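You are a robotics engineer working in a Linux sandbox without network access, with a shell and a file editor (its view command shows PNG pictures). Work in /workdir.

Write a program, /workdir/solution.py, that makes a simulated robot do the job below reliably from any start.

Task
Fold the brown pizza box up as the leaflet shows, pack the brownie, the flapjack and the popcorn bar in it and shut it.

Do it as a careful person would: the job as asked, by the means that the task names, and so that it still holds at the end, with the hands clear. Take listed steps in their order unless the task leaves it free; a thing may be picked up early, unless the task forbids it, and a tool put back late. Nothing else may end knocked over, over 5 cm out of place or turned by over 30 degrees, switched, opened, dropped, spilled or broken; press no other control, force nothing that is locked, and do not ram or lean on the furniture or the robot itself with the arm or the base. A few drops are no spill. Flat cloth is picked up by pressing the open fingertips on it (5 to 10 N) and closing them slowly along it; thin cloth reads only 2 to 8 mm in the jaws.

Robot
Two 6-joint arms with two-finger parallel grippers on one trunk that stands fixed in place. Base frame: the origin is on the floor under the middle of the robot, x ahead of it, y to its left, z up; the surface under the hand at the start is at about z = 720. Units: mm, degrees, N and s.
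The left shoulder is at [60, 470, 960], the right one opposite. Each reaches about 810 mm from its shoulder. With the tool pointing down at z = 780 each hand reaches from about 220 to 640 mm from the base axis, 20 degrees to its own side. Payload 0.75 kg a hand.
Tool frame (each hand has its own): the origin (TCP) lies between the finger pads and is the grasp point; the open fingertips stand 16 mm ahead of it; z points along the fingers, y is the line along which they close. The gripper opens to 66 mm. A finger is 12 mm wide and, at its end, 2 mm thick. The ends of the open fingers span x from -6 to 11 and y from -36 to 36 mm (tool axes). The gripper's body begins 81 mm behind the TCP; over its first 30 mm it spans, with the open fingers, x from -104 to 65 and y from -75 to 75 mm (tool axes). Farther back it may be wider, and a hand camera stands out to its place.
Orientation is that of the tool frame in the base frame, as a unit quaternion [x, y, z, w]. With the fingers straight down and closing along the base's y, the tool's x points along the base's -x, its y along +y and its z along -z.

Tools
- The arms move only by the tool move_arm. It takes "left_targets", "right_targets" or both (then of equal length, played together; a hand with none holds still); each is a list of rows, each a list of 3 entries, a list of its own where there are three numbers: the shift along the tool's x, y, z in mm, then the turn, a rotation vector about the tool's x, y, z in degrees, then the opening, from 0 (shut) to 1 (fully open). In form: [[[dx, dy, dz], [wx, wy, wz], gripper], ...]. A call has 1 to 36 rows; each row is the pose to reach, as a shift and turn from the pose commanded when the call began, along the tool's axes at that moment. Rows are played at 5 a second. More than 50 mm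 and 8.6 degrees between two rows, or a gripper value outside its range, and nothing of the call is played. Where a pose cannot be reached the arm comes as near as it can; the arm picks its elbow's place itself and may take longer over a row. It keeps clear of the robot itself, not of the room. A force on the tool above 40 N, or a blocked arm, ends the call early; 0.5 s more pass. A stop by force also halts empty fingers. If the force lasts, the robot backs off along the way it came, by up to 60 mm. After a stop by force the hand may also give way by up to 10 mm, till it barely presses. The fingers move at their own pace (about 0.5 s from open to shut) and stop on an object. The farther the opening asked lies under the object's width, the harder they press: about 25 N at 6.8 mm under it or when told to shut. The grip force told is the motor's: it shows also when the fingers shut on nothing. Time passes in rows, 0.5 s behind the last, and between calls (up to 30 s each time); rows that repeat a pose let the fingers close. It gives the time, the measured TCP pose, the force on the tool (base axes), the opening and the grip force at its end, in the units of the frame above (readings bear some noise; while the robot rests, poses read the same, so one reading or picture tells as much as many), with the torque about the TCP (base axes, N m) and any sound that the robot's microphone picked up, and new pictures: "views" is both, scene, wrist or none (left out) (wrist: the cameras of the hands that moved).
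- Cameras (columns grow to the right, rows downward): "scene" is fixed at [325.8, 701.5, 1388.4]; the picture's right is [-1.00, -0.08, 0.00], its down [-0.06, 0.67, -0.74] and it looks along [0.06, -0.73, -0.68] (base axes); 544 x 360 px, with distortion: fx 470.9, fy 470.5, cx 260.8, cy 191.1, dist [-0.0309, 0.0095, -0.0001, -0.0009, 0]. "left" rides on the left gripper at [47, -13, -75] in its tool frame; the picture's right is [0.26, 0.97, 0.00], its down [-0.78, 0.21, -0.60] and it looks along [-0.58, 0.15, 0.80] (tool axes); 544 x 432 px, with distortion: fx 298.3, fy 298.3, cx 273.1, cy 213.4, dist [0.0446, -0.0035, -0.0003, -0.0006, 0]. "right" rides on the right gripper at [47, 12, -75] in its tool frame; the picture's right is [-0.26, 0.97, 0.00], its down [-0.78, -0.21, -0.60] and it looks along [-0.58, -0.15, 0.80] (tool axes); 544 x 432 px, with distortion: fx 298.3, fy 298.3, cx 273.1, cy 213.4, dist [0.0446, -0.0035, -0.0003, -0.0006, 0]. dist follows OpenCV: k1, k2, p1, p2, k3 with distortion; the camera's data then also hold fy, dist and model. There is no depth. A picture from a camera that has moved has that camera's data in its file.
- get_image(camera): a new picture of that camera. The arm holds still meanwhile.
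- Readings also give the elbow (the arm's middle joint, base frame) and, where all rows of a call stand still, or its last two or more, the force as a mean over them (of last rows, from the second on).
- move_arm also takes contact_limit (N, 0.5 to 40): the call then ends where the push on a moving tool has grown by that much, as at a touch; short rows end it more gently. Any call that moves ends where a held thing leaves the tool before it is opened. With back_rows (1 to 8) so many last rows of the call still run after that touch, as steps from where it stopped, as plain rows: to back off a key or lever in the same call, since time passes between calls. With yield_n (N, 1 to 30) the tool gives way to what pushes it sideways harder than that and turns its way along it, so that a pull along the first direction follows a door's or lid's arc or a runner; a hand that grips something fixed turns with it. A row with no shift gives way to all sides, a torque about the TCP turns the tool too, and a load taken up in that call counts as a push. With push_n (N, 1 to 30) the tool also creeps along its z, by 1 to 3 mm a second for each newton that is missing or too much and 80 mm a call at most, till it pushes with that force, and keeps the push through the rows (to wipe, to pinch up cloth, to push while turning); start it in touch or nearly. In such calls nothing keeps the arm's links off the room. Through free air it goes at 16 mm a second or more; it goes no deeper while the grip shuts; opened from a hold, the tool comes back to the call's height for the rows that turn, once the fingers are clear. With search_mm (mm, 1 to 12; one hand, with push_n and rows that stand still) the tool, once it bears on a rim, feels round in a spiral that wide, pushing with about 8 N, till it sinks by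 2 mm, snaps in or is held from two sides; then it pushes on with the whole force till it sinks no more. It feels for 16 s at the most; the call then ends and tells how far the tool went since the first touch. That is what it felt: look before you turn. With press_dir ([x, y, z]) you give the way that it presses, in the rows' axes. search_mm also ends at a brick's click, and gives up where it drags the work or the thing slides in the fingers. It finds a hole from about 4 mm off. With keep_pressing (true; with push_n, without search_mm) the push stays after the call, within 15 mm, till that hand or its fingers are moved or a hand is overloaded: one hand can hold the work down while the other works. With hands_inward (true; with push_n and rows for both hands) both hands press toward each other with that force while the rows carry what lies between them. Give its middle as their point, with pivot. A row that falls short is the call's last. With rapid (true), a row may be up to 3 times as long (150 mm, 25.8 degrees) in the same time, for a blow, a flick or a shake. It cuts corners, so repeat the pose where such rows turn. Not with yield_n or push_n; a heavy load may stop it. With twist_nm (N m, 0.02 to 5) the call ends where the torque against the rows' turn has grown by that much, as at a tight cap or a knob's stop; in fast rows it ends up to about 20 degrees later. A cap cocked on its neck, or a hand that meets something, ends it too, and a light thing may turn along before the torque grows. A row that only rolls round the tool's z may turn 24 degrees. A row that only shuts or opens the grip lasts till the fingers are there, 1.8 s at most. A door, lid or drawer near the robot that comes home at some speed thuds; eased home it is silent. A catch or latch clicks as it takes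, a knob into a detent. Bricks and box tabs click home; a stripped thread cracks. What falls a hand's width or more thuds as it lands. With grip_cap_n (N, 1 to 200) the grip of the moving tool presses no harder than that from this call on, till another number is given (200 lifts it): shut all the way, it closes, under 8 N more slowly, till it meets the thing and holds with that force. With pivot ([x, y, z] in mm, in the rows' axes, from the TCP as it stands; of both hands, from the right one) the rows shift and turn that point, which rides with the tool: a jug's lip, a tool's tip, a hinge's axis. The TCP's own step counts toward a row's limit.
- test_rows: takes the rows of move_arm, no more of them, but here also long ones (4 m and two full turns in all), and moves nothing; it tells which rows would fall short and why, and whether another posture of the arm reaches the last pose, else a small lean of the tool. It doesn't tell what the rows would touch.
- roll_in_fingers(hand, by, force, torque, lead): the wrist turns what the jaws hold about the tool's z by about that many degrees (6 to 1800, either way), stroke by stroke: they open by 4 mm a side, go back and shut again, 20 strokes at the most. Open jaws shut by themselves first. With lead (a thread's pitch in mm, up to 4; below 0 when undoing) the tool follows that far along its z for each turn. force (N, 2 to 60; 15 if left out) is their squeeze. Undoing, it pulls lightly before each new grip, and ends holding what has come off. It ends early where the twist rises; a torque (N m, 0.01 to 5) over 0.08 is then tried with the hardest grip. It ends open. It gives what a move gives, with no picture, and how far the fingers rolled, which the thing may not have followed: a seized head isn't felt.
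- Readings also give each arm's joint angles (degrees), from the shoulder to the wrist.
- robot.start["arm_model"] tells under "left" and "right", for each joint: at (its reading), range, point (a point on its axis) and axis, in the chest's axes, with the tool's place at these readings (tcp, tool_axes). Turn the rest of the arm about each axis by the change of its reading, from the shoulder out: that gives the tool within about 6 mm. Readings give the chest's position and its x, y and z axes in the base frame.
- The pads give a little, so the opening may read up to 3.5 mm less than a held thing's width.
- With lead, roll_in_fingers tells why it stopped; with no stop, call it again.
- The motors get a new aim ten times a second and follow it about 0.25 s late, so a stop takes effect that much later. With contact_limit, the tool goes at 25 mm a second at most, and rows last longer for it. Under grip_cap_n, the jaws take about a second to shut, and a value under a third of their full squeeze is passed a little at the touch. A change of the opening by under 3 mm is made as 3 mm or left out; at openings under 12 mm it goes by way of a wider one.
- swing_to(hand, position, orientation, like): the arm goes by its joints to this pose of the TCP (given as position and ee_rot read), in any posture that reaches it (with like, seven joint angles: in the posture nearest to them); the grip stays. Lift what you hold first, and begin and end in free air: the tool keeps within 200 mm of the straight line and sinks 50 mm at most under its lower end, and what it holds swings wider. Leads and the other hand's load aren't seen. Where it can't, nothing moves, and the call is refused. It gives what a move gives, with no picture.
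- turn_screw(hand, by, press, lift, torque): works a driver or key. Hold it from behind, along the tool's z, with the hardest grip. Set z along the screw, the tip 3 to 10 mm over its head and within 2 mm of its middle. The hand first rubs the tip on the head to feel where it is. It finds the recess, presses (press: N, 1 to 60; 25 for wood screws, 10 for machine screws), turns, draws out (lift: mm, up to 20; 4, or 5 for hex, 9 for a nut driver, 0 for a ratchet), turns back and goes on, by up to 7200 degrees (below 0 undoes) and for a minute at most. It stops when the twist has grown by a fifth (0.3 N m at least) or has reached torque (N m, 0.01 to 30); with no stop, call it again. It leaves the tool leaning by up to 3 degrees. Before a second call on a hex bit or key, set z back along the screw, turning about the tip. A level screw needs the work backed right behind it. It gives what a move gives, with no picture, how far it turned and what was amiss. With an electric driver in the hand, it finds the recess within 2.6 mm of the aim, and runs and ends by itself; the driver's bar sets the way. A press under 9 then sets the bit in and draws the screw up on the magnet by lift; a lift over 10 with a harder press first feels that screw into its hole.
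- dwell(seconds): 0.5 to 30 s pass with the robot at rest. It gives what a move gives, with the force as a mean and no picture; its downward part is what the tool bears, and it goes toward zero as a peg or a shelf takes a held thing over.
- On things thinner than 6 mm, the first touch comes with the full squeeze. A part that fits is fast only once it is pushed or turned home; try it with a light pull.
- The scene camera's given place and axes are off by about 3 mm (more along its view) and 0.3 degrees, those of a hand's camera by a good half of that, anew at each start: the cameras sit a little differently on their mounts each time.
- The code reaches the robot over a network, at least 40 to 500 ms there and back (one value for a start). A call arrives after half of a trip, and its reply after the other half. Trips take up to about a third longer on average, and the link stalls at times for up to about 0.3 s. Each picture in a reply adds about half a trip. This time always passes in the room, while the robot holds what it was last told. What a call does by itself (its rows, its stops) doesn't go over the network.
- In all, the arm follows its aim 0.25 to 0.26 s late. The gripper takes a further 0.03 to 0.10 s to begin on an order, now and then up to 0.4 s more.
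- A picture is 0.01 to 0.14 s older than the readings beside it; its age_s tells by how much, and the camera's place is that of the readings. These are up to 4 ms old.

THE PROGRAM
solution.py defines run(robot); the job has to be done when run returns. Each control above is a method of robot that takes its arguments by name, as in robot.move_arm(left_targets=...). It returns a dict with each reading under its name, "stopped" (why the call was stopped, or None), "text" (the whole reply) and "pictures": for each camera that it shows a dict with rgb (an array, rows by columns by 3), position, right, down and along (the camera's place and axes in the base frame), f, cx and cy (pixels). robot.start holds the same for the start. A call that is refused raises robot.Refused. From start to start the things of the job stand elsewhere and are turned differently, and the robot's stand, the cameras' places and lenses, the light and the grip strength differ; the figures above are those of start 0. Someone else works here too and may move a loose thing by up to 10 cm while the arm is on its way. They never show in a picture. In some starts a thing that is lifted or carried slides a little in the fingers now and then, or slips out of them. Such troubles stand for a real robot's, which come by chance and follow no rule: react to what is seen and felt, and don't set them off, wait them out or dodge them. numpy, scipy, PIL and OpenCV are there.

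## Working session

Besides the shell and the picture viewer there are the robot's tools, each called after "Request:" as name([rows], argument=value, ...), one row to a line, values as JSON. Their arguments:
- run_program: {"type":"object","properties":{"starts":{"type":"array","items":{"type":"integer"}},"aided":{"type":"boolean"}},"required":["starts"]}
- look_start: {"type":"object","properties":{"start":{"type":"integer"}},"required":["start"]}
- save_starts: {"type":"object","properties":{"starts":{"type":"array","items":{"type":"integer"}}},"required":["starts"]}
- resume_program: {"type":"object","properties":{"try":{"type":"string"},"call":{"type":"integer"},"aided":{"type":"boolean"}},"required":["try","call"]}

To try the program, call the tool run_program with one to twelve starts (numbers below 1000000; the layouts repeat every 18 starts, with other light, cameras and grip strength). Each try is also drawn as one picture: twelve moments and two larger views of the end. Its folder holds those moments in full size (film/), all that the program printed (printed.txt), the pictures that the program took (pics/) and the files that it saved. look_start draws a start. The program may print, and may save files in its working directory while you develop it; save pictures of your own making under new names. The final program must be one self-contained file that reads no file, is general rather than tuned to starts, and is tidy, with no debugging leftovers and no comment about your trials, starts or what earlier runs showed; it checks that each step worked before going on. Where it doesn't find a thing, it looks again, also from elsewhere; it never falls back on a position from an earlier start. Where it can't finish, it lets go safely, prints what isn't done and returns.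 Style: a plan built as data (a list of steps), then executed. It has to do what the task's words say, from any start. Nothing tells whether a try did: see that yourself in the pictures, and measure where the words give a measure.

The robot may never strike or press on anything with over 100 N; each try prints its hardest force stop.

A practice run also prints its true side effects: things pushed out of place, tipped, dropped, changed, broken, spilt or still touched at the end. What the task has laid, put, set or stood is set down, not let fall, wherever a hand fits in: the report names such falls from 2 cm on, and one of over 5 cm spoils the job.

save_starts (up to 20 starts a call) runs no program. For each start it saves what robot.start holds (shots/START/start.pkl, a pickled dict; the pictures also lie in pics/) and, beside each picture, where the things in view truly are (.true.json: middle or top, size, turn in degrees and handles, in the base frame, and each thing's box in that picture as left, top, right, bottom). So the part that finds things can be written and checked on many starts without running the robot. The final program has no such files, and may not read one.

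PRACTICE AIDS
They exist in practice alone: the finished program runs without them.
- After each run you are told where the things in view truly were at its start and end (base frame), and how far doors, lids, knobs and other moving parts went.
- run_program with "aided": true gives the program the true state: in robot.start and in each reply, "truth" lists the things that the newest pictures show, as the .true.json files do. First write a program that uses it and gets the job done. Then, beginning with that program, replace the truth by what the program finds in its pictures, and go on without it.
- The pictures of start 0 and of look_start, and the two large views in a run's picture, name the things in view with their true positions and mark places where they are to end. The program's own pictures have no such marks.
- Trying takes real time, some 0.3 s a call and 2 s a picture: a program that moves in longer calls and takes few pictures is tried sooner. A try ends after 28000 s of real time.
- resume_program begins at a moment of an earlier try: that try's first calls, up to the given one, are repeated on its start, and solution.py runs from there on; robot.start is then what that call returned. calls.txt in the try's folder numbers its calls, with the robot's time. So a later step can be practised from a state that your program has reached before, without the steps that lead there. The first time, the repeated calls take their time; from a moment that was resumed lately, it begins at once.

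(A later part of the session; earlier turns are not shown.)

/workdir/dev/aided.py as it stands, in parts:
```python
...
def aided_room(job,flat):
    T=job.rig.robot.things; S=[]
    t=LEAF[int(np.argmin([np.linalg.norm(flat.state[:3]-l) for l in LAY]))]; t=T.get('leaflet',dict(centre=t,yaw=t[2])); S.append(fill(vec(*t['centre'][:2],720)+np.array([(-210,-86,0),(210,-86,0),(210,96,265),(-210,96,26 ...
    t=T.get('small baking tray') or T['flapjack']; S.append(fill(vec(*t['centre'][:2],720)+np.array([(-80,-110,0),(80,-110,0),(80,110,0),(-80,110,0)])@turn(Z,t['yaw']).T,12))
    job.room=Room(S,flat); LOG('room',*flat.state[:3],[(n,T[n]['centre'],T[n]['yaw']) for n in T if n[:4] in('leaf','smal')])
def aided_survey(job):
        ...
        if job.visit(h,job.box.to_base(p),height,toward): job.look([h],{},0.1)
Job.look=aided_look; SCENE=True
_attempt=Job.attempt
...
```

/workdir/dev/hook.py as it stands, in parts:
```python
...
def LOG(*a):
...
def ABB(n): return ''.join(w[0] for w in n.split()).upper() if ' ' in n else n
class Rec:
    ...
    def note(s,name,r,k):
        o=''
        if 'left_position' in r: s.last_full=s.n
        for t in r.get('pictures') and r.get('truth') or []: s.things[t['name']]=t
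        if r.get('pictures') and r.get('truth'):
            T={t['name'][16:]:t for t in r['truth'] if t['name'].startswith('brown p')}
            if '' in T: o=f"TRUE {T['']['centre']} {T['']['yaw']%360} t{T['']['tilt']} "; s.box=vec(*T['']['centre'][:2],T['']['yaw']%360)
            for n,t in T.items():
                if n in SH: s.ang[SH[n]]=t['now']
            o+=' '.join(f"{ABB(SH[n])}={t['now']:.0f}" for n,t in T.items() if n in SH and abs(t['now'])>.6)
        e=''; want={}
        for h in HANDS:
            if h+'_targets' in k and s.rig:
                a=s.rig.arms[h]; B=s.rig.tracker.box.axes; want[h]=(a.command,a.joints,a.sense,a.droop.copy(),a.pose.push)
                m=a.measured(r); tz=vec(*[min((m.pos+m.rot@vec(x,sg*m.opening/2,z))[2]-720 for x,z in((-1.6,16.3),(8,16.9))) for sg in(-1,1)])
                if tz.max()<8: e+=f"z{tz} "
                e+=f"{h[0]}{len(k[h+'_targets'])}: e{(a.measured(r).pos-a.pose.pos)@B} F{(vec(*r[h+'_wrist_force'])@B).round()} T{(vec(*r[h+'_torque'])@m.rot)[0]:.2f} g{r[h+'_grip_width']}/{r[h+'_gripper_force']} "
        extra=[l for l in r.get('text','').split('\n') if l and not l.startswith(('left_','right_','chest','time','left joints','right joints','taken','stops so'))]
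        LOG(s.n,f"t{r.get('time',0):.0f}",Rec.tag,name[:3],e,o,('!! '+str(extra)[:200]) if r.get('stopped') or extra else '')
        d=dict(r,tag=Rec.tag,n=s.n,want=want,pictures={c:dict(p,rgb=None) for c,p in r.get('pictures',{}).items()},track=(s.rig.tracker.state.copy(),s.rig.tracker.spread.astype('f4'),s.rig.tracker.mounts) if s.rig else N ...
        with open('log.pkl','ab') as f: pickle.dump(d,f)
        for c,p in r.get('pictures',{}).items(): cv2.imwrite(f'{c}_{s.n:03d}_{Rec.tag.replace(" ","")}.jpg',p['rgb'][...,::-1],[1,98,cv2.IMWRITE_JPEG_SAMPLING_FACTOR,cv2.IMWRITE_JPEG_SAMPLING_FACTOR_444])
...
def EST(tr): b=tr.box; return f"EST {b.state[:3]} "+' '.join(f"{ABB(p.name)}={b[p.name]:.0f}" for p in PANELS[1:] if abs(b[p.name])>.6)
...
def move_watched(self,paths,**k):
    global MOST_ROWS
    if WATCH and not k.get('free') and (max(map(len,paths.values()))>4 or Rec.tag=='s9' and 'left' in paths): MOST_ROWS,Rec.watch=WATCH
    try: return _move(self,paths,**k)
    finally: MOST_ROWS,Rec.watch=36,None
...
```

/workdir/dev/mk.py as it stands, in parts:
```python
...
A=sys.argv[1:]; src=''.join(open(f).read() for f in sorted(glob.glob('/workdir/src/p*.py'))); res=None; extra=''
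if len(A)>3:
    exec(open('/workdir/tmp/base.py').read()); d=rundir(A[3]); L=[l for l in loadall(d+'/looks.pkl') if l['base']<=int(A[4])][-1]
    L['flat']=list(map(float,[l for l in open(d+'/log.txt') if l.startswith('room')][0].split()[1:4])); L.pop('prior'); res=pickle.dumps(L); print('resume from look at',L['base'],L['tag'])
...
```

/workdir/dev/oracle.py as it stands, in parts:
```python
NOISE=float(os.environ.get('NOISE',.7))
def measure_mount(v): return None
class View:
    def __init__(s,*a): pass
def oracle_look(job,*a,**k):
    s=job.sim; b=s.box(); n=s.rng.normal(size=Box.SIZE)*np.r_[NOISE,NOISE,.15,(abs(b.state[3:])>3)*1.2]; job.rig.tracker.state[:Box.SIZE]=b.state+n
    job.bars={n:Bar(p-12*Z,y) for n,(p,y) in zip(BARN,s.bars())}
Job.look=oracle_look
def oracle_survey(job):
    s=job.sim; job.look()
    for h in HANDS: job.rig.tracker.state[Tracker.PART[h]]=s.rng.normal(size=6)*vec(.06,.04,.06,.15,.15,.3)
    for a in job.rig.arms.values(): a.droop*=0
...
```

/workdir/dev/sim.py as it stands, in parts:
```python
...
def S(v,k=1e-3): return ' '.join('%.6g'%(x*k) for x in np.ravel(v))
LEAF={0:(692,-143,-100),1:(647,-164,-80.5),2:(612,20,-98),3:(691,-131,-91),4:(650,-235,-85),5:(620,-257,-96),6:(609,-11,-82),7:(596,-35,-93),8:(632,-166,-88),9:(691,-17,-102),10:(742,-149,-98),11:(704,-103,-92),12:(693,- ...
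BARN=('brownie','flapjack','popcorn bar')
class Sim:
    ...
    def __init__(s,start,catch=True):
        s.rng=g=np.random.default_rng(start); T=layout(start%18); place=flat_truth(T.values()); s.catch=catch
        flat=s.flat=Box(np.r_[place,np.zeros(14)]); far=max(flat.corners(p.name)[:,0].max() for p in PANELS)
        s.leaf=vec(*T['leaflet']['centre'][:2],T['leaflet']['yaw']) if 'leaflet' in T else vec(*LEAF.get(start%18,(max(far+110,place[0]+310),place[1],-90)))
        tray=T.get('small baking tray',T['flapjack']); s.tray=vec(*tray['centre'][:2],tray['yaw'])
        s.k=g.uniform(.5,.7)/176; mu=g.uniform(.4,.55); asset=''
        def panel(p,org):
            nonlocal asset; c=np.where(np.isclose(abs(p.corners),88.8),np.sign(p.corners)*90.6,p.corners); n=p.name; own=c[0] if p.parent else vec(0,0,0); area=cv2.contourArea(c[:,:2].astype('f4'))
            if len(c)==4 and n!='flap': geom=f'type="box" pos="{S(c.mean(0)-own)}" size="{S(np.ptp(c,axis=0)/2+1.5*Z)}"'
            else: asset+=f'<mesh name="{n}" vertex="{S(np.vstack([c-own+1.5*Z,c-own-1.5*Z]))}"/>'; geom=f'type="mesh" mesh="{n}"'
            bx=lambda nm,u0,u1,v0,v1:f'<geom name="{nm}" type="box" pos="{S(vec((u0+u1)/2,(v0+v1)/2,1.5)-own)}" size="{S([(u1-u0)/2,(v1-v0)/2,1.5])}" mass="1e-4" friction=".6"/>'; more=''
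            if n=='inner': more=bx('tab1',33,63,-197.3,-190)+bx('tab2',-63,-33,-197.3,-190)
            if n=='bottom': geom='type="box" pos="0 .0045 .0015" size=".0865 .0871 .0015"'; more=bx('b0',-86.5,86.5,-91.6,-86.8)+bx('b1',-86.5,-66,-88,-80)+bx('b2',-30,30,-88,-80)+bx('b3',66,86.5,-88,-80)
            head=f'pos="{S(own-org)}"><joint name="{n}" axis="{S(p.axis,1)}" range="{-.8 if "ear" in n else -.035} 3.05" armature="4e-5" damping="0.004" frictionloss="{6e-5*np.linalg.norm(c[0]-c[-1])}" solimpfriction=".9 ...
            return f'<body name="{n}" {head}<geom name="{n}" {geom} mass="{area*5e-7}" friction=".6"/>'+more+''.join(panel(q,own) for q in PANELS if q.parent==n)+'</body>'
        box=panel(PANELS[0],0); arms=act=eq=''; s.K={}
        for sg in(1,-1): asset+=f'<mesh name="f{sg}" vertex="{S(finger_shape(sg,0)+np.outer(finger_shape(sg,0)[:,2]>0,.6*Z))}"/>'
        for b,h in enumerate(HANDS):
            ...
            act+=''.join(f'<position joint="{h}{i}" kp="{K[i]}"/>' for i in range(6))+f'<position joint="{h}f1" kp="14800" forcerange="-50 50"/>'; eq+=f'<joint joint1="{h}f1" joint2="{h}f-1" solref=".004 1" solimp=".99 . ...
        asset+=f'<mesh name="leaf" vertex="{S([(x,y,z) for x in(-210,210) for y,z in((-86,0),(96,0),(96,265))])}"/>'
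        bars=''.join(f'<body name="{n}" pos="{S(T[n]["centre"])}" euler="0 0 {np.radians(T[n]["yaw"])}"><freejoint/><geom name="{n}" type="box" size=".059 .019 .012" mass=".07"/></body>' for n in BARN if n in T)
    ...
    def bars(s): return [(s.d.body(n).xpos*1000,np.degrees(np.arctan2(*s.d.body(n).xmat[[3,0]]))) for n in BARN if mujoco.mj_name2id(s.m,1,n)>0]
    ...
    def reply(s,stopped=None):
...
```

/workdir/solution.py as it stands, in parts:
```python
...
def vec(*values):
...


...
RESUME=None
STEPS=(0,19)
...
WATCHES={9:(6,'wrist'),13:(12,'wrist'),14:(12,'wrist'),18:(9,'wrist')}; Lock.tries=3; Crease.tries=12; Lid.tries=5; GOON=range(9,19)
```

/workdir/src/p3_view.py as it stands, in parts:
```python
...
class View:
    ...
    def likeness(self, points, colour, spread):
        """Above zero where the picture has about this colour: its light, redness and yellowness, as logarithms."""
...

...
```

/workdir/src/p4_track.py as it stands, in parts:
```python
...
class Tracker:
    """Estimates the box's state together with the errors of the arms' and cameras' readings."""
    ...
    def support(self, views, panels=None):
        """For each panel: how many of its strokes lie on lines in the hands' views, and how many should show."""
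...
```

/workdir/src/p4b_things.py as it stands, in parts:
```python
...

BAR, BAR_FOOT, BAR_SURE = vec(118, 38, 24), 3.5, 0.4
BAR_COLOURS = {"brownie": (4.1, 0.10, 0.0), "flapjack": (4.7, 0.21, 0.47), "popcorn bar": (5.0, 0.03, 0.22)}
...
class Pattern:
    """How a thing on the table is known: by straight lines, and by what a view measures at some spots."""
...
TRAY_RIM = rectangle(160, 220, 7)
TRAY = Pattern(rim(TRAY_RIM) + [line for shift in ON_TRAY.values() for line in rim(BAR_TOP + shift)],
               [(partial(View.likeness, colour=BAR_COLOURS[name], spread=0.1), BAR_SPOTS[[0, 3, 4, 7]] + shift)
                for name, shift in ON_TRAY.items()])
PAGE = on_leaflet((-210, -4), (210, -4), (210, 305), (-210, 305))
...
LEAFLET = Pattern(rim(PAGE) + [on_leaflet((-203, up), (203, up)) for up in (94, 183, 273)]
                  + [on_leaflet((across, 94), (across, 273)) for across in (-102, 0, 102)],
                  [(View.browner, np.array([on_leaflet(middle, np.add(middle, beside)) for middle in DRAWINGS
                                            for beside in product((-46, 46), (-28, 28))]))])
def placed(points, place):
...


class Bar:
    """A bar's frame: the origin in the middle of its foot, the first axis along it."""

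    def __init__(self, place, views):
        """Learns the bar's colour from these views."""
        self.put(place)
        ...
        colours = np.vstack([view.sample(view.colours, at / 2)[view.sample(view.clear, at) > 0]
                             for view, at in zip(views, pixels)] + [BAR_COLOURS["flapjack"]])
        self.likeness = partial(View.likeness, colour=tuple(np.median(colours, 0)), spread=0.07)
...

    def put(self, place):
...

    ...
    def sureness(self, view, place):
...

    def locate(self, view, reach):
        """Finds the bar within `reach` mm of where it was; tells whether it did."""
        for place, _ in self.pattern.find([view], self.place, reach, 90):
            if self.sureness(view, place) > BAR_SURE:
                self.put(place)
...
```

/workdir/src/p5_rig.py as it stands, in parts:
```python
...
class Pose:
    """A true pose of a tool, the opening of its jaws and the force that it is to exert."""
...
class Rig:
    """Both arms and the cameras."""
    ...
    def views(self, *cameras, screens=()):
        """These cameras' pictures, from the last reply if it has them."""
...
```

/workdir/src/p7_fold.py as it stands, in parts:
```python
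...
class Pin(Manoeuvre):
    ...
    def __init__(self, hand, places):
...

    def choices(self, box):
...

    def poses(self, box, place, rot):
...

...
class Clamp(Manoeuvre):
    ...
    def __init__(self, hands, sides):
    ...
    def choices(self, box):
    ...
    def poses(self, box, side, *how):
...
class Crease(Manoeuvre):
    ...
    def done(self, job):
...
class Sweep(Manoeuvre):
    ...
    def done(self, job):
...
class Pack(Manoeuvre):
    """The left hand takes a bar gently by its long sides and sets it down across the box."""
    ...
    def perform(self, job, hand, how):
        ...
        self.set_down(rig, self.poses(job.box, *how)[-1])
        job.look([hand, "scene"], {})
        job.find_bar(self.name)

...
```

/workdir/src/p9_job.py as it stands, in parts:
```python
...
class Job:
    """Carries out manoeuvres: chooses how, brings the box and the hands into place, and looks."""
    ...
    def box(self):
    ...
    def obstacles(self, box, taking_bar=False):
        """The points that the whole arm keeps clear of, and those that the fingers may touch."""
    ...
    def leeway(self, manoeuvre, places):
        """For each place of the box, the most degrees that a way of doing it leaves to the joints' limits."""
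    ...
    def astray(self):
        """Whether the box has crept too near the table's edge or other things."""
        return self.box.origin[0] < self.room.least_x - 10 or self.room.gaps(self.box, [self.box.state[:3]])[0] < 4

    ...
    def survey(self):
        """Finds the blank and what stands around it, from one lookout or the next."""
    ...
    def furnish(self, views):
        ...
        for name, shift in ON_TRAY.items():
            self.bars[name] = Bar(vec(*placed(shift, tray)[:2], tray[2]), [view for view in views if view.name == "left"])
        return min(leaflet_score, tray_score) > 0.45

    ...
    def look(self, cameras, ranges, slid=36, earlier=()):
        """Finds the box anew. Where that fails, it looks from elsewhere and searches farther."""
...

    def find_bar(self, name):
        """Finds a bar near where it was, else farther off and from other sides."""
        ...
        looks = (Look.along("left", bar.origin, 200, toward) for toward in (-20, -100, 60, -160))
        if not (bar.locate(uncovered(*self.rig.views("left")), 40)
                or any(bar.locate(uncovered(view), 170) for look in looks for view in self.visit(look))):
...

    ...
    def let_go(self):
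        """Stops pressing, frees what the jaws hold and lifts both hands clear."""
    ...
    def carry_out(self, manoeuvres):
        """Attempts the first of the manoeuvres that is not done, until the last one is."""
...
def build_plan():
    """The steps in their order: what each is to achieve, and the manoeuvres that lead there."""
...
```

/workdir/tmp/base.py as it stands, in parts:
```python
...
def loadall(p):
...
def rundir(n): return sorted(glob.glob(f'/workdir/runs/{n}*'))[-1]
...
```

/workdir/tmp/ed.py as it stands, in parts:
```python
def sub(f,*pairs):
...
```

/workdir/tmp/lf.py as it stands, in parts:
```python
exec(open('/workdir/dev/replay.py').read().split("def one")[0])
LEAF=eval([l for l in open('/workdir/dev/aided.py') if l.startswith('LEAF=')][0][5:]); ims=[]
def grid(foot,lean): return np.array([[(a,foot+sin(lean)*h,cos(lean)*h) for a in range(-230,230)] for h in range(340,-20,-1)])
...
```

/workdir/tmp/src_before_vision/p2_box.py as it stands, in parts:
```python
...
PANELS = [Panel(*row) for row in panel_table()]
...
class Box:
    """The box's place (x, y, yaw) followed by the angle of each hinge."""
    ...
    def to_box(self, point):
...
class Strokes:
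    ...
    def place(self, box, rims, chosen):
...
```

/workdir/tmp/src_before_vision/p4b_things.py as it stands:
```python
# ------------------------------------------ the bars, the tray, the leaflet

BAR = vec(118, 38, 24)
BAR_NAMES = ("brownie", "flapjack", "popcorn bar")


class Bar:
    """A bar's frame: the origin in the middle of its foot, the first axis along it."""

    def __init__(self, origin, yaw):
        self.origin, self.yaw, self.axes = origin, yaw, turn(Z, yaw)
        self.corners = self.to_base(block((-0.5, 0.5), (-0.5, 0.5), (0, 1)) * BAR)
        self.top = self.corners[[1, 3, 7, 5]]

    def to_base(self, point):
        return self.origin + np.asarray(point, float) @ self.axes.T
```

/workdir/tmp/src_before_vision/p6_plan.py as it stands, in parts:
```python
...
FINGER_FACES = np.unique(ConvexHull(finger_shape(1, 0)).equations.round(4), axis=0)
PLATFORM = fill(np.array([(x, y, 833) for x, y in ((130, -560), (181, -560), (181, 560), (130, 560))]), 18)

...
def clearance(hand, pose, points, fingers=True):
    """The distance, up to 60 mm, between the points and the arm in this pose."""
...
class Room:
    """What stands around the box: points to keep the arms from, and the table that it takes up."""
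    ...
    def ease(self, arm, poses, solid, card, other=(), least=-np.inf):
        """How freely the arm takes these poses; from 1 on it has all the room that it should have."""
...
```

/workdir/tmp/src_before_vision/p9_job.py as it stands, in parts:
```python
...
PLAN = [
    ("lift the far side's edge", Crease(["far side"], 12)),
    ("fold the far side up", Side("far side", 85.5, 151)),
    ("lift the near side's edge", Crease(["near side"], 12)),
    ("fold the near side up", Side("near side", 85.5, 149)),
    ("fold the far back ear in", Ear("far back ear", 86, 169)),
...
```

```bash
cd /workdir; export OMP_NUM_THREADS=1; cat dev/loc.py; grep -n "^LEAF\|def swing_to\|def get_image\|Refused" dev/sim.py | cut -c1-200; cat tmp/o.sh tmp/l.sh
```

```text
# local run: loc.py STARTS [from [to]] [-v] [-p]   (states are cached per step in /tmp/st)
import sys; ARG=sys.argv[1:]
exec(open('/workdir/dev/sim.py').read())
V='-v' in ARG; PIC='-p' in ARG; ARG=[a for a in ARG if a[0]!='-']; os.makedirs('/tmp/st',exist_ok=True); np.set_printoptions(precision=0)
ABB=lambda n:''.join(w[0] for w in n.split()).upper() if ' ' in n else n
def ANG(b,ref=None): return ' '.join(f"{ABB(p.name)}={b[p.name]:.0f}" for p in PANELS[1:] if abs(b[p.name]-(ref[p.name] if ref else 0))>1.5)
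exec(open('/workdir/dev/oracle.py').read())
def one(st):
    s=Sim(st); out=[]; ims=[]; a,b=int(ARG[1]) if len(ARG)>1 else 0,int(ARG[2]) if len(ARG)>2 else len(PLAN); s.last_y=box_points(s.box())[:,1].min()-10
    if a: s.load(pickle.load(open(f'/tmp/st/{st}_{a}','rb')))
    job=Job(s); job.sim=s; oracle_survey(job); mv=s.move_arm; ref=[s.box()]
    def move(**k):
        r=mv(**k)
        if V: print(f"   t{r['time']:.0f}",*[f"{h[0]}{len(k[h+'_targets'])} e{(job.rig.arms[h].measured(r).pos-job.rig.arms[h].pose.pos)@job.box.axes} F{r[h+'_wrist_force']@job.box.axes} g{r[h+'_grip_width']:.0f}/{r[h+'_gripper_force']:.0f}" for h in HANDS if h+'_targets' in k],s.box().state[:3],ANG(s.box(),ref[0]),r['stopped'] or '',r['text'][5:])
        if PIC: ims.append(s.draw(*eval(os.environ.get('EYE','()'))))
        return r
    def each(i,T):
        if (ANG(s.box(),ref[0]) or "ALL" in os.environ) and i%int(os.environ['EACH'])==0:
            print(f'      [{len(ims)}]',i,ANG(s.box(),ref[0]),*[f"F{s.force(h)@job.box.axes} g{s.d.qpos[8*HANDS.index(h)+6]*2000:.0f}" for h in T],s.box().state[:3])
            if PIC: ims.append(s.draw(*eval(os.environ.get('EYE','()'))))
    if 'EACH' in os.environ: s.each=each
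    if 'TRIES' in os.environ:
        for _,m in PLAN: m.tries=int(os.environ['TRIES'])
    s.move_arm=move; att=job.attempt
    def attempt(m):
        ref[0]=s.box(); s.hits={}; s.peak[:]=0; n=len(out)
        try: return att(m)
        except Trouble as e: out.append(f'!{e}'); raise (KeyError() if 'no room' in str(e) or sum(o[0]=='!' for o in out[-3:])==3 else e)
        finally:
            bad=[f'{k[0]}/{k[1]}:{f:.0f}' for k,f in s.hits.items() if f>.3 and not(('finger' in k[0] and k[1][:4] not in('left','righ')) or k[0]=='table' and 'finger' in k[1])]; s.hits={}
            if len(out)==n: out.append((f'drag{s.box().state[:3]}' if isinstance(m,Drag) else ANG(s.box(),ref[0]) or (str([s.box().to_box(p) for p,y in s.bars()]).replace('array','') if isinstance(m,Pack) else '-'))+(' HIT'+str(bad) if bad else ''))
            if V: print(out[-1])
    job.attempt=attempt; t0=time.time(); ok=True
    for i in range(a,b):
        try: ok=job.carry_out(PLAN[i][1])
        except (Trouble,KeyError) as e: ok=False
        if not ok: out.append(f'FAILED {i}'); break
        pickle.dump(s.save(),open(f'/tmp/st/{st}_{i+1}','wb'))
    if PIC: mont(eval('ims['+os.environ.get('SEL','-12:')+']'),'/workdir/tmp/a.png',4,1,list(map(str,range(20))))
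    return f"{st}: {s.v['t']:.0f}s ({time.time()-t0:.0f}) "+', '.join(out)
if 1:
    import multiprocessing as mp; sts=eval(ARG[0]); sts=[sts] if isinstance(sts,int) else list(sts); one.__module__='__main__'
    for r in (mp.Pool(2).imap(one,sts) if len(sts)>1 else map(one,sts)): print(r,flush=True)
5:LEAF={0:(692,-143,-100),1:(647,-164,-80.5),2:(612,20,-98),3:(691,-131,-91),4:(650,-235,-85),5:(620,-257,-96),6:(609,-11,-82),7:(596,-35,-93),8:(632,-166,-88),9:(691,-17,-102),10:(742,-149,-98),11:(7
8:    class Refused(Exception): pass
82:    def get_image(s,camera): s.wait(.3); return dict(pictures={})
83:    def swing_to(s,hand,position,orientation):
93:                if not(len(R)<=36 and np.linalg.norm(np.subtract(a[0],b[0]))<50 and np.degrees(np.linalg.norm(rotvec(spin(np.radians(a[1])).T@spin(np.radians(b[1])))))<8.6): raise s.Refused(f'row t
# compact out.txt:  o.sh RUN
for d in runs/$1*; do echo; echo "== $d $(date -r $d/log.txt +%H:%M)"; cat $d/out.txt | sed 's/Crease//; s/\. */ /g; s/a move was cut short (stopped in//; s/(the readings.*//; s/; the commanded.*//; s/the force on the tool passed its limit//; s/-[0-9]* \([A-Za-z]*\) \[[^]]*\]/ \1/; s/at call [0-9]* //' | tr '\n' '|' | sed 's/STEP/\n/g; s/  */ /g'; done; echo
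# compact log: l.sh RUN FROMCALL TOCALL [drop-regex]
awk -v a=$2 -v b=$3 '$1+0>=a && $1+0<=b && $4!="get" && $4!="swi"' runs/$1/log.txt | sed -E "s/(${4:-zzz})=[-0-9]* ?//g; s/TRUE \[[^]]*\] [0-9.]* //; s/ s[0-9]+ mov / /; s/ t[0-9]+ / /; s/'stops so far[^']*',? ?//; s/!! \[\]//; s/the force on the tool.*/FORCE/; s/\. / /g; s/\.\]/]/g; s/\[ +/[/g; s/ T-?[0-9.]+//; s/ t0 / /; s/ +/ /g" | cut -c1-170
```

```bash
cd /workdir; export OMP_NUM_THREADS=1; df -h . | tail -1; free -m | head -2; python3 - <<'E'
exec(open('tmp/ed.py').read())
sub('src/p4b_things.py',("def __init__(self, place, views):","def __init__(self, place, usual_colour, views):"),('[BAR_COLOURS["flapjack"]]','[usual_colour]'),
("BAR, BAR_FOOT, BAR_SURE = vec(118, 38, 24), 3.5, 0.4","BAR, BAR_FOOT = vec(118, 38, 24), 3.5"),("def locate(self, view, reach):","def locate(self, view, reach, sure=0.7):"),("> BAR_SURE","> sure"))
sub('src/p9_job.py',("""            self.bars[name] = Bar(vec(*placed(shift, tray)[:2], tray[2]), [view for view in views if view.name == "left"])""","""            self.bars[name] = Bar(vec(*placed(shift, tray)[:2], tray[2]), BAR_COLOURS[name],
                                  [view for view in views if view.name == "left"])"""),
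("def find_bar(self, name):","def find_bar(self, name, sure=0.65):"),('views("left")), 40)','views("left")), 30, sure)'))
sub('src/p7_fold.py',("""        job.look([hand, "scene"], {})
        job.find_bar(self.name)""","""        job.look([hand, "scene"], {})
        job.find_bar(self.name, sure=0.4)"""))
sub('dev/sim.py',("((-86,0),(96,0),(96,265))","((-94,0),(96,0),(60,267))"),("4:(650,-235,-85)","4:(659,-188,-76)"),("10:(742,-149,-98)","10:(755,-72,-97)"))
sub('dev/oracle.py',(("def oracle_look","Job.look="),'''def oracle_look(job,*a,**k):
    s=job.sim; b=s.box(); n=s.rng.normal(size=Box.SIZE)*np.r_[NOISE,NOISE,.15,(abs(b.state[3:])>3)*1.2]; job.rig.tracker.state[:Box.SIZE]=b.state+n; job.find_bar()
def oracle_bars(job,*a,**k):
    for n,(p,y) in zip(BARN,job.sim.bars()):
        b=job.bars.setdefault(n,Bar(vec(*p[:2],y),(0,0,0),[])); b.put(vec(*p[:2],b.place[2]+(y-b.place[2]+90)%180-90))
Job.find_bar=oracle_bars; Rig.views=lambda *a,**k:[]; Tracker.locate=lambda *a:True
'''),(("    leaf=vec(","    job.room"),"    leaf,tray=placed(PAGE,s.leaf),placed(TRAY_RIM,s.tray)\n"))
sub('dev/loc.py',("    s=Sim(st);","    PLAN=build_plan(); s=Sim(st);"),("for _,m in PLAN: m.tries","for _,m in PLAN: m[-1].tries"),("try: ok=job.carry_out","try: job.carry_out"),
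("(str([s.box().to_box(p) for p,y in s.bars()]).replace('array','') if","(f'P{s.box().to_box(s.bars()[BARN.index(m.name)][0])}' if"))
open('dev/aided.py','w').write('''
# ---- development logging (the truth is only written down)
def DUMP(f,**d):
    with open(f,'ab') as f: pickle.dump(d,f)
def OUT(*a):
    LOG('==',*a)
    with open('out.txt','a') as f: print(*a,file=f)
REC=[]; T0=time.time(); LIMIT=75*60; WATCHES={}; BY={}
_View=View.__init__
def view_init(s,name,reply):
    if name in reply.get('pictures',{}): _View(s,name,reply); s.n=reply['pictures'][name].get('n',0); s.base=REC[0].last_full
View.__init__=view_init
_locate=Tracker.locate
def locate_logged(tr,views,ranges,slid,guesses=()):
    rec=REC[0]; pri=tr.state.copy(),tr.spread.copy(); t=time.process_time(); ok=_locate(tr,views,ranges,slid,guesses); f,n=tr.support(views).sum(1)
    LOG('     ',rec.looks,EST(tr),f'sup {f/(n+1e-9):.2f}/{n:.0f} {time.process_time()-t:.1f}s')
    if not ok: OUT(f'LOST@{rec.looks}/{slid}')
    DUMP('looks.pkl',views=[(v.name,v.n,v.base) for v in views],ranges=ranges,slid=slid,prior=pri,post=(tr.state.copy(),tr.spread.copy()),ang=dict(rec.ang),box=rec.box,mounts=tr.mounts,tag=Rec.tag,ok=ok,bars={n:b.place for n,b in rec.rig.bars.items()}); rec.looks+=1
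    return ok
Tracker.locate=locate_logged
_blocate=Bar.locate
def blocate(b,view,reach,sure=.7):
    p=b.place; ok=_blocate(b,view,reach,sure); (LOG if ok else OUT)('bar',view.n,reach,ok,p,b.place-p,'%.2f'%b.sureness(view,b.place)); return ok
Bar.locate=blocate
_find=Pattern.find
def pfind(s,*a):
    r=_find(s,*a)
    if s in(TRAY,LEAFLET): LOG('tray' if s is TRAY else 'leaflet',r[0][0],'%.2f'%r[0][1])
    return r
Pattern.find=pfind
_attempt=Job.attempt
def attempt_logged(job,m):
    r=job.rig.robot; n=r.n; before=dict(r.ang); old=job.box; tr=job.rig.tracker; t=time.process_time()
    if time.time()-T0>LIMIT: raise KeyError('time')
    DUMP('states.pkl',call=r.last_full,tag=Rec.tag,track=(tr.state,tr.spread,tr.mounts),arms={h:(a.droop,a.sense,a.command,a.joints,a.most_force,vars(a.pose)) for h,a in job.rig.arms.items()},room=vars(job.room),bars={k:(b.place,b.likeness.keywords['colour']) for k,b in job.bars.items()},ang=r.ang)
    try: _attempt(job,m)
    except Trouble as e:
        OUT(n,'!',e)
        if 'no room' in str(e) and m.tries<7: raise KeyError('no room')
        raise
    B=job.box; ch=[p.name for p in PANELS[1:] if abs(r.ang.get(p.name,0)-before.get(p.name,0))>2.5 or abs(B[p.name]-old[p.name])>6]
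    OUT(n,type(m).__name__,*[B.state[:3].round()]*bool(m.stops),' '.join(f'{ABB(k)}={B[k]:.0f}'+(f'/{r.ang[k]:.0f}' if k in r.ang and abs(r.ang[k]-B[k])>2.5 else '') for k in ch),*[B.to_box(m.bar.origin)[:2].round()] if isinstance(m,Pack) else [])
Job.attempt=attempt_logged
def run(robot):
    cv2.setNumThreads(1); rec=Rec(robot); REC.append(rec); rec.looks=0; job=Job(rec); rec.rig=job.rig; Rec.tag='survey'; plan=build_plan()
    if RESUME:
        d=pickle.loads(RESUME); tr=job.rig.tracker; tr.state,tr.spread,tr.mounts=d['track']; rec.ang={**d['ang'],**rec.ang}; job.room=Room.__new__(Room); vars(job.room).update(d['room'])
        for h,a in job.rig.arms.items(): a.droop,a.sense,a.command,a.joints,a.most_force,p=d['arms'][h]; a.pose=Pose(**p)
        job.bars.update({k:Bar(*b,[]) for k,b in d['bars'].items()}); job.look(CAMERAS,{})
    else: job.survey()
    for i in range(*STEPS):
        globals()['WATCH']=WATCHES.get(i)
        Rec.tag=f's{i}'; OUT(f'STEP {i} t{job.rig.reply["time"]:.0f}')
        try: job.carry_out(plan[i][1])
        except Trouble as e: OUT('FAILED',i,e); print('FAILED',i); job.let_go(); break
    OUT(f'END t{job.rig.reply["time"]:.0f} cpu{time.process_time():.0f}')
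''')
sub('dev/hook.py',("        o=''\n        if 'left_position'","        o=''\n        for p in r.get('pictures',{}).values(): p['n']=s.n\n        if 'left_position'"),("Rec.tag=='s9'","Rec.tag=='s6'"),
(",track=(s.rig.tracker.state.copy(),s.rig.tracker.spread.astype('f4'),s.rig.tracker.mounts) if s.rig else None",",track=s.rig.tracker.state.copy() if s.rig else None"))
sub('dev/mk.py',(("    exec(open('/workdir/tmp/base.py')","src+=f'"),'''    exec(open('/workdir/tmp/base.py').read()); L=[l for l in loadall(rundir(A[3])+'/states.pkl') if l['call']<=int(A[4])][-1]; res=pickle.dumps(L); print('resume at call',L['call'],L['tag'])
    extra='def measure_mount(v): pass\\n'
'''))
E
cat > tmp/o.sh <<'E'
# compact out.txt:  o.sh RUN
for d in $(ls -dv runs/$1*); do echo; echo -n "== ${d#runs/} $(date -r $d/log.txt +%H:%M) "; cat $d/out.txt | sed 's/Crease//; s/\. */ /g; s/\[ */[/g; s/a move was cut short (stopped in//; s/(the readings.*//; s/; the commanded.*//; s/the force on the tool passed its limit//; s/^[0-9]* \([^!]\)/\1/; s/^ *//; s/ *$//; s/^\(Side\|Ear\) //' | tr '\n' '|' | sed 's/|*STEP \([0-9]*\) t[0-9]*|/ #\1 /g; s/  */ /g'; done; echo
E
timeout 560 python3 dev/loc.py '[2,5,13,16]'
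```

```text
/dev/vda        252G  3.9G   78G   5% /
               total        used        free      shared  buff/cache   available
Mem:            3984         355        3482          13         389        3628multiprocessing.pool.RemoteTraceback: 
"""
Traceback (most recent call last):
  File "/workdir/dev/loc.py", line 11, in one
    job=Job(s); job.sim=s; oracle_survey(job); mv=s.move_arm; ref=[s.box()]
                           ~~~~~~~~~~~~~^^^^^
  File "<string>", line 13, in oracle_survey
  File "<string>", line 6, in oracle_look
  File "<string>", line 9, in oracle_bars
  File "/workdir/src/p4b_things.py", line 84, in __init__
    self.likeness = partial(View.likeness, colour=tuple(np.median(colours, 0)), spread=0.07)
                            ^^^^^^^^^^^^^
AttributeError: type object 'View' has no attribute 'likeness'
"""

The above exception was the direct cause of the following exception:

Traceback (most recent call last):
  File "/workdir/dev/loc.py", line 43, in <module>
    for r in (mp.Pool(2).imap(one,sts) if len(sts)>1 else map(one,sts)): print(r,flush=True)
              ^^^^^^^^^^^^^^^^^^^^^^^^^^^^^^^^^^^^^^^^^^^^^^^^^^^^^^^^
AttributeError: type object 'View' has no attribute 'likeness'
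```

```bash
cd /workdir; export OMP_NUM_THREADS=1; sed -i 's/^class View:$/class View:\n    def likeness(s): pass/' dev/oracle.py; timeout 570 python3 dev/loc.py '[2,5,13,16]' | sed 's/\. */ /g; s/\[ */[/g' | sed -E 's/ [NF]S=(8[4-9]|9[0-4])//g' | cut -c1-1100
```

```text
2: 1252s (178) FS=18,, -, NS=18,,, FBE=105, -, NBE=101, FFE=98, NFE=102, NFE=100, -, -, top=8 inner=11 NFE=102, front=90 top=89 inner=90 NFE=90 NBE=100 FFE=90 FBE=104, FW=26, FW=71, FW=103,, NW=18 FW=100, NW=27, NW=39 HIT['leaflet/back:3', 'leaflet/far wing:6'], - HIT['leaflet/far wing:2'], NW=79, NW=107, flap=25 NW=104, flap=66, flap=103, back=14 lid=3 flap=100 NW=98, back=30 lid=9 flap=99 NW=99, P[3 52 15 ], P[2 6 15 ], P[1 -41 15 ], back=90 lid=91
5: 195s (25) FS=19, FFE=-21 HIT['left rail/far front ear:8'], FFE=-9, NS=18 FFE=-4, !a move was cut short (force), !a move was cut short (force), !a move was cut short (force), FAILED 1
13: 1306s (181) drag[351 -115 182 ], FS=19, HIT['platform/left d405:147'], -, NS=15,,, FBE=103, -, NBE=103, FFE=90, NFE=98,, top=7 inner=17,, front=90 top=89 inner=90 NFE=90 NBE=103 FFE=90 FBE=103, FW=25, FW=63, -, FW=102, -, NW=18 FW=99, NW=26, -, - HIT['leaflet/lid:10'], - HIT['leaflet/lid:1'], NW=37 HIT['leaflet/lid:2'], - HIT['leaflet/lid:1'], NW=42 HIT['leaflet/lid:6'], - HIT['leaflet/lid:1'], NW=68, NW=101, flap=24 NW=99, flap=65, flap=102, back=16 lid=3 flap=99, back=32 lid=9, P[0 53 15 ], P[1 5 15 ], P[-0 -39 15 ], back=91 lid=91
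16: 1279s (169) drag[486 -217 174 ] HIT['leaflet/far side:17', 'leaflet/far front ear:2395'], FS=18, drag[439 -126 178 ],, NS=6, NS=15, NFE=-22 HIT['left rail/near front ear:9'], NFE=-9, NFE=-3 FBE=104, NBE=104, FFE=96, NFE=102, -, NFE=100, -, -, -, top=7 inner=16, front=90 top=89 inner=90 NFE=90 NBE=104 FFE=90 FBE=104, -, FW=26, FW=31, -, FW=68, FW=103, NW=23 FW=100, NW=33, NW=70, NW=102, flap=24 NW=100, flap=36, flap=71, flap=102, back=15 lid=4 flap=100, back=31 lid=10, P[1 52 15 ], P[1 6 15 ], !there is no room for it, FAILED 13
```

```bash
cd /workdir; export OMP_NUM_THREADS=1; sed -i 's/16:(738,-227,-88)/16:(752,-208,-85)/' dev/sim.py; (python3 dev/loc.py 5 1 2 -v | tail -22 | cut -c1-150 | head -14 > tmp/x5.txt &) ; python3 dev/loc.py 13 0 1 -v | cut -c1-150 | tail -32 | head -19; sleep 3; cat tmp/x5.txt; cat dev/room.py | cut -c1-250
```

```text
   t4 r16 e[ 1. -1.  1.] F[-1. -3.  4.] g66/0 [ 370. -101.  181.]   
   t6 r6 e[ 0. -0.  0.] F[ 0. -1.  4.] g66/0 [ 370. -101.  181.]   
   t8 r7 e[ 1.  1. -0.] F[ 3.  2. 18.] g66/0 [ 370. -101.  181.]   
   t10 r6 e[-0.  0. -0.] F[-9. -9.  4.] g66/2 [ 351. -115.  182.]   
   t14 r15 e[-0.  1. -2.] F[ 1.  2. -5.] g66/0 [ 351. -115.  182.]   
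drag[ 351. -115.  182.]
drag[ 351. -115.  182.]
   t22 r34 e[ 0. -1.  1.] F[6. 4. 5.] g66/0 [ 351. -115.  182.]   
   t23 r2 e[-0. -0.  1.] F[7. 5. 6.] g66/0 [ 351. -115.  182.]   
   t25 r9 e[ 0.  0. -0.] F[ 6.  4. 23.] g66/0 [ 351. -115.  182.]   
   t29 r7 e[ 1.  1. -0.] F[-10.  -5.  18.] g60/6 [ 351. -115.  182.] FS=3  
   t35 r17 e[0. 1. 0.] F[-11.  -5.  18.] g56/8 [ 351. -115.  182.] FS=46  
   t39 r17 e[-0. -0. -1.] F[6. 4. 4.] g66/0 [ 350. -116.  182.] FS=19  
   t42 r8 e[-2.  1. -0.] F[-8. -5. -6.] g66/0 [ 350. -116.  182.] FS=19  
FS=19
   t46 r17 e[-0. -1. -0.] F[-8. -0. -2.] g66/0 [ 350. -116.  182.]   
   t54 l36 e[-1. -0.  2.] F[ 4. -9.  6.] g66/0 [ 350. -116.  182.]   
   t57 l14 e[-1. -0.  2.] F[  4. -10.   6.] g66/0 [ 350. -116.  182.]   
   t62 r20 e[-1.  2.  1.] F[6. 6. 5.] g66/0 [ 350. -116.  182.]   
FFE=-9
   t98 r33 e[-3.  3. -3.] F[3. 6. 6.] g66/0 [ 377. -173.  178.] FFE=-7  
   t99 r2 e[-1. -0.  0.] F[2. 4. 5.] g66/0 [ 377. -173.  178.] FFE=-6  
   t101 r9 e[-0. -0.  0.] F[ 2.  4. 24.] g66/0 [ 377. -173.  178.] FFE=-6  
   t107 r7 e[-0. -0. -0.] F[ 8.  6. 25.] g58/6 [ 378. -173.  178.] NS=3 FFE=-5  
   t113 r17 e[-12.   3. -11.] F[4. 4. 5.] g4/0 [ 380. -174.  178.] NS=14 FS=87 FFE=-4  
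   t117 r20 e[ 1. -1.  1.] F[-4. -6. -4.] g66/0 [ 374. -170.  178.] NS=15 FS=87 FFE=-4  
   t120 r8 e[ 3. -3. -1.] F[5. 3. 4.] g66/0 [ 374. -170.  178.] NS=15 FS=87 FFE=-4  
NS=15 FS=87 FFE=-4
   t127 r30 e[-1. -1.  3.] F[-6. -6. -5.] g66/0 [ 374. -170.  178.]   
   t134 l34 e[-1.  1.  5.] F[  4. -11.   6.] g66/0 [ 374. -170.  178.]   
   t136 r6 e[ 1.  1. -2.] F[ 1. -0.  4.] g0/17 [ 374. -170.  178.]   
   t138 r7 e[1. 1. 2.] F[ 9.  7. 31.] g0/17 [ 374. -170.  178.]   
   t140 l6 e[2. 1. 2.] F[  4. -11.   8.] g66/0 [ 374. -170.  178.]   
import sys; ARG=sys.argv[1:]
exec(open('/workdir/dev/sim.py').read()); exec(open('/workdir/dev/oracle.py').read()); np.set_printoptions(precision=0)
exec(os.environ.get('X',''))
for st,step in eval(ARG[0]):
    s=Sim(st); s.last_y=box_points(s.box())[:,1].min()-10; s.load(pickle.load(open(f'/tmp/st/{st}_{step}','rb'))); job=Job(s); job.sim=s; oracle_survey(job); m=PLAN[step][1]; m.done(job); box=job.box
    places = BEST_PLACE + np.array(list(product(range(-105, 121, 15), range(-220, 101, 20), range(-24, 25, 6))))
    sides=[x for x in("far side","near side") if box[x]>60]
    l1,l2,g=job.leeway(m,places),job.leeway(Clamp(HANDS,sides),places),job.room.gaps(box,places)
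    print(st,step,box.state[:3],'leaf',s.leaf,'tray',s.tray,'gap now',job.room.gaps(box,[box.state[:3]]),'n',(l1>5).sum(),(l2>5).sum(),(g>12).sum(),((l1>5)&(l2>5)&(g>12)).sum())
    ok=places[(l1>5)&(l2>5)&(g>12)]; ok=ok[np.argsort(-ok[:,0],kind='stable')][:int(ARG[1])*3:3]
    for p in ok:
        w=job.choose(m,slide(box,p)[-1],1,-9); c=job.choose(Carry(sides,p),box,1,-9); print('  ',p,round(w.ease,2),w.hand,'carry',round(c.ease,2),'gap',job.room.gaps(box,np.linspace(box.state[:3],p,12)).min().round())
    if len(ok): why(job,m,slide(box,ok[0])[-1],int(ARG[2]))
```

```bash
cd /workdir; export OMP_NUM_THREADS=1; sed -i "s/,r\['stopped'\] or '',r\['text'\]\[5:\])/,r['stopped'] or '',r['text'][5:],*([{h:job.rig.arms[h].pose.pos for h in HANDS if h+'_targets' in k}.popitem()[1],{k:round(f) for k,f in s.hits.items() if f>25}] if 'POS' in os.environ else []))/" dev/loc.py; export POS=1; (python3 dev/loc.py 5 1 2 -v | grep -A12 't140' | cut -c1-200 > tmp/x5.txt &) ; python3 dev/loc.py 13 0 1 -v | cut -c1-220 | tail -13; sleep 3; cat tmp/x5.txt
```

```text
   t57 l14 e[-1. -0.  2.] F[  4. -10.   6.] g66/0 [ 350. -116.  182.]    [301. -64. 827.] {}
   t62 r20 e[-1.  2.  1.] F[6. 6. 5.] g66/0 [ 350. -116.  182.]    [ 466. -136.  801.] {}
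   t64 l6 e[-2. -1.  1.] F[  4. -11.   8.] g0/17 [ 350. -116.  182.]    [301. -63. 752.] {}
   t66 l7 e[-1.  0.  3.] F[  5. -14.  28.] g0/17 [ 350. -117.  182.]    [301. -63. 735.] {}
   t68 r6 e[-0.  0.  1.] F[1. 2. 4.] g66/0 [ 350. -117.  182.]    [ 465. -136.  746.] {}
   t74 r24 e[-5.  1.  0.] F[-10.  -4.  16.] g66/0 [ 349. -117.  182.] FS=145 FFE=-6 FBE=-7   [ 375. -140.  764.] {}
   t76 r4 e[-5.  1. -0.] F[-10.  -4.  15.] g66/0 [ 349. -117.  182.] FS=145 FFE=-7 FBE=-7   [ 375. -140.  764.] {}
   t78 r9 e[-5.  1. -0.] F[-10.  -4.  14.] g66/0 [ 349. -117.  182.] FS=145 FFE=-7 FBE=-7   [ 375. -140.  764.] {}
   t85 r31 e[-6.  1. -1.] F[-10.  -4.  12.] g66/1 [ 349. -117.  182.] FS=145 FFE=-6 FBE=-6   [ 375. -140.  764.] {}
   t89 r17 e[ 1. -1. -2.] F[ 3.  1. -4.] g66/0 [ 349. -117.  182.] FS=90   [ 412. -138.  850.] {}
   t92 l9 e[ 0. -1. -5.] F[-0. -1. -4.] g66/0 [ 350. -117.  182.] FS=90   [301. -63. 825.] {('platform', 'left d405'): 147}
FS=90 HIT['platform/left d405:147']
13: 92s (10) drag[ 351. -115.  182.], FS=19, FS=90 HIT['platform/left d405:147']
   t140 l6 e[2. 1. 2.] F[  4. -11.   8.] g66/0 [ 374. -170.  178.]    [ 263. -107.  737.] {}
   t146 l24 e[ 1. -1.  3.] F[ 10. -13.  26.] g66/1 [ 374. -170.  178.] NS=146 NFE=-7 NBE=-8   [ 354. -110.  756.] {}
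   t148 l4 e[ 1. -1.  3.] F[ 10. -12.  28.] g66/1 [ 374. -170.  178.] NS=146 NFE=-8 NBE=-9   [ 354. -110.  756.] {}
   t150 l9 e[ 1. -1.  2.] F[  9. -11.  28.] g66/1 [ 374. -170.  178.] NS=147 NFE=-8 NBE=-9   [ 354. -110.  756.] {}
   t157 l31 e[ 2. -0.  1.] F[  9. -11.  27.] g66/1 [ 374. -170.  178.] NS=146 NFE=-8 NBE=-9   [ 354. -110.  756.] {}
   t162 l19 e[-1. -1. -5.] F[ 0. -1. -4.] g66/0 [ 374. -170.  178.] NS=91 FFE=-2   [ 316. -109.  850.] {}
   t164 r9 e[-1.  1.  1.] F[ 3.  2. -3.] g66/0 [ 374. -170.  178.] NS=91 FFE=-2   [ 413. -226.  825.] {}
NS=91 FFE=-2
5: 164s (11) FFE=-9, NS=15 FS=87 FFE=-4, NS=91 FFE=-2
```

```bash
cd /workdir; export OMP_NUM_THREADS=1; python3 - <<'E'
exec(open('tmp/ed.py').read())
sub('src/p6_plan.py',("(181, -560), (181, 560)","(189, -560), (189, 560)"))
sub('src/p9_job.py',("[self.box.state[:3]])[0] < 4","[self.box.state[:3]])[0] < 7"))
E
cat > tmp/pk.py <<'E'
import sys; ARG=sys.argv[1:]
exec(open('/workdir/dev/sim.py').read()); exec(open('/workdir/dev/oracle.py').read()); np.set_printoptions(precision=0)
for st in range(18):
    s=Sim(st); s.last_y=-999; job=Job(s); job.sim=s; oracle_survey(job); o=[]
    for n in BAR_NAMES:
        m=Pack(n,-40); m.done(job); solid,card=job.obstacles(job.box,True); a=job.rig.arms['left']; E=[]
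        for h,how in list(m.choices(job.box))[::2]:
            P=m.poses(job.box,*how)[:2]; E.append((job.room.ease(a,P,solid,card),a.leeway(P),min(clearance(h,p,solid) for p in P)))
        o.append(f'{sum(e[0]>1 for e in E)}:{np.array(max(E))}')
    print(st,*o)
E
python3 tmp/pk.py
```

```text
0 0:[ 1. 18.  8.] 0:[ 1. 20.  8.] 0:[1. 5. 7.]
1 0:[ 1. 20.  8.] 0:[ 1. 16.  8.] 0:[ 1. 31.  7.]
2 0:[ 1. 28.  8.] 0:[ 1. 24.  8.] 0:[ 1. 15.  7.]
3 0:[ 1. 15.  7.] 0:[ 1. 30.  8.] 0:[ 1. 14.  8.]
4 0:[ 1. 25.  8.] 0:[ 1. 23.  8.] 0:[ 1. 14.  8.]
5 0:[ 1. 23.  8.] 0:[ 1. 33.  8.] 0:[ 1. 10.  8.]
6 0:[ 1. 37.  8.] 0:[ 1. 17.  8.] 0:[ 0. 41.  4.]
7 0:[ 0. 23.  0.] 0:[ 1. 17.  8.] 0:[ 1. 37.  8.]
8 0:[ 1. 11.  7.] 0:[ 1. 28.  8.] 0:[ 1. 24.  8.]
9 0:[ 1. 17.  8.] 0:[ 1. 31.  8.] 0:[ 1. 15.  8.]
10 0:[ 1. 15.  8.] 0:[ 1. 25.  8.] 0:[ 1. 13.  7.]
11 0:[ 1. 27.  7.] 0:[ 1. 26.  8.] 0:[ 1. 22.  8.]
12 0:[ 1. 27.  8.] 0:[ 1. 26.  8.] 0:[ 1. 23.  8.]
13 0:[ 1. 14.  8.] 0:[ 1. 27.  8.] 0:[ 1. 29.  8.]
14 0:[1. 9. 8.] 0:[ 1. 20.  8.] 0:[1. 9. 8.]
15 0:[ 1. 17.  8.] 0:[ 1. 31.  8.] 0:[ 1. 15.  8.]
16 0:[ 1. 20.  7.] 0:[1. 5. 5.] 0:[ -2. -13.   8.]
17 0:[1. 5. 8.] 0:[ 1. 17.  8.] 0:[ 1. 12.  8.]
```

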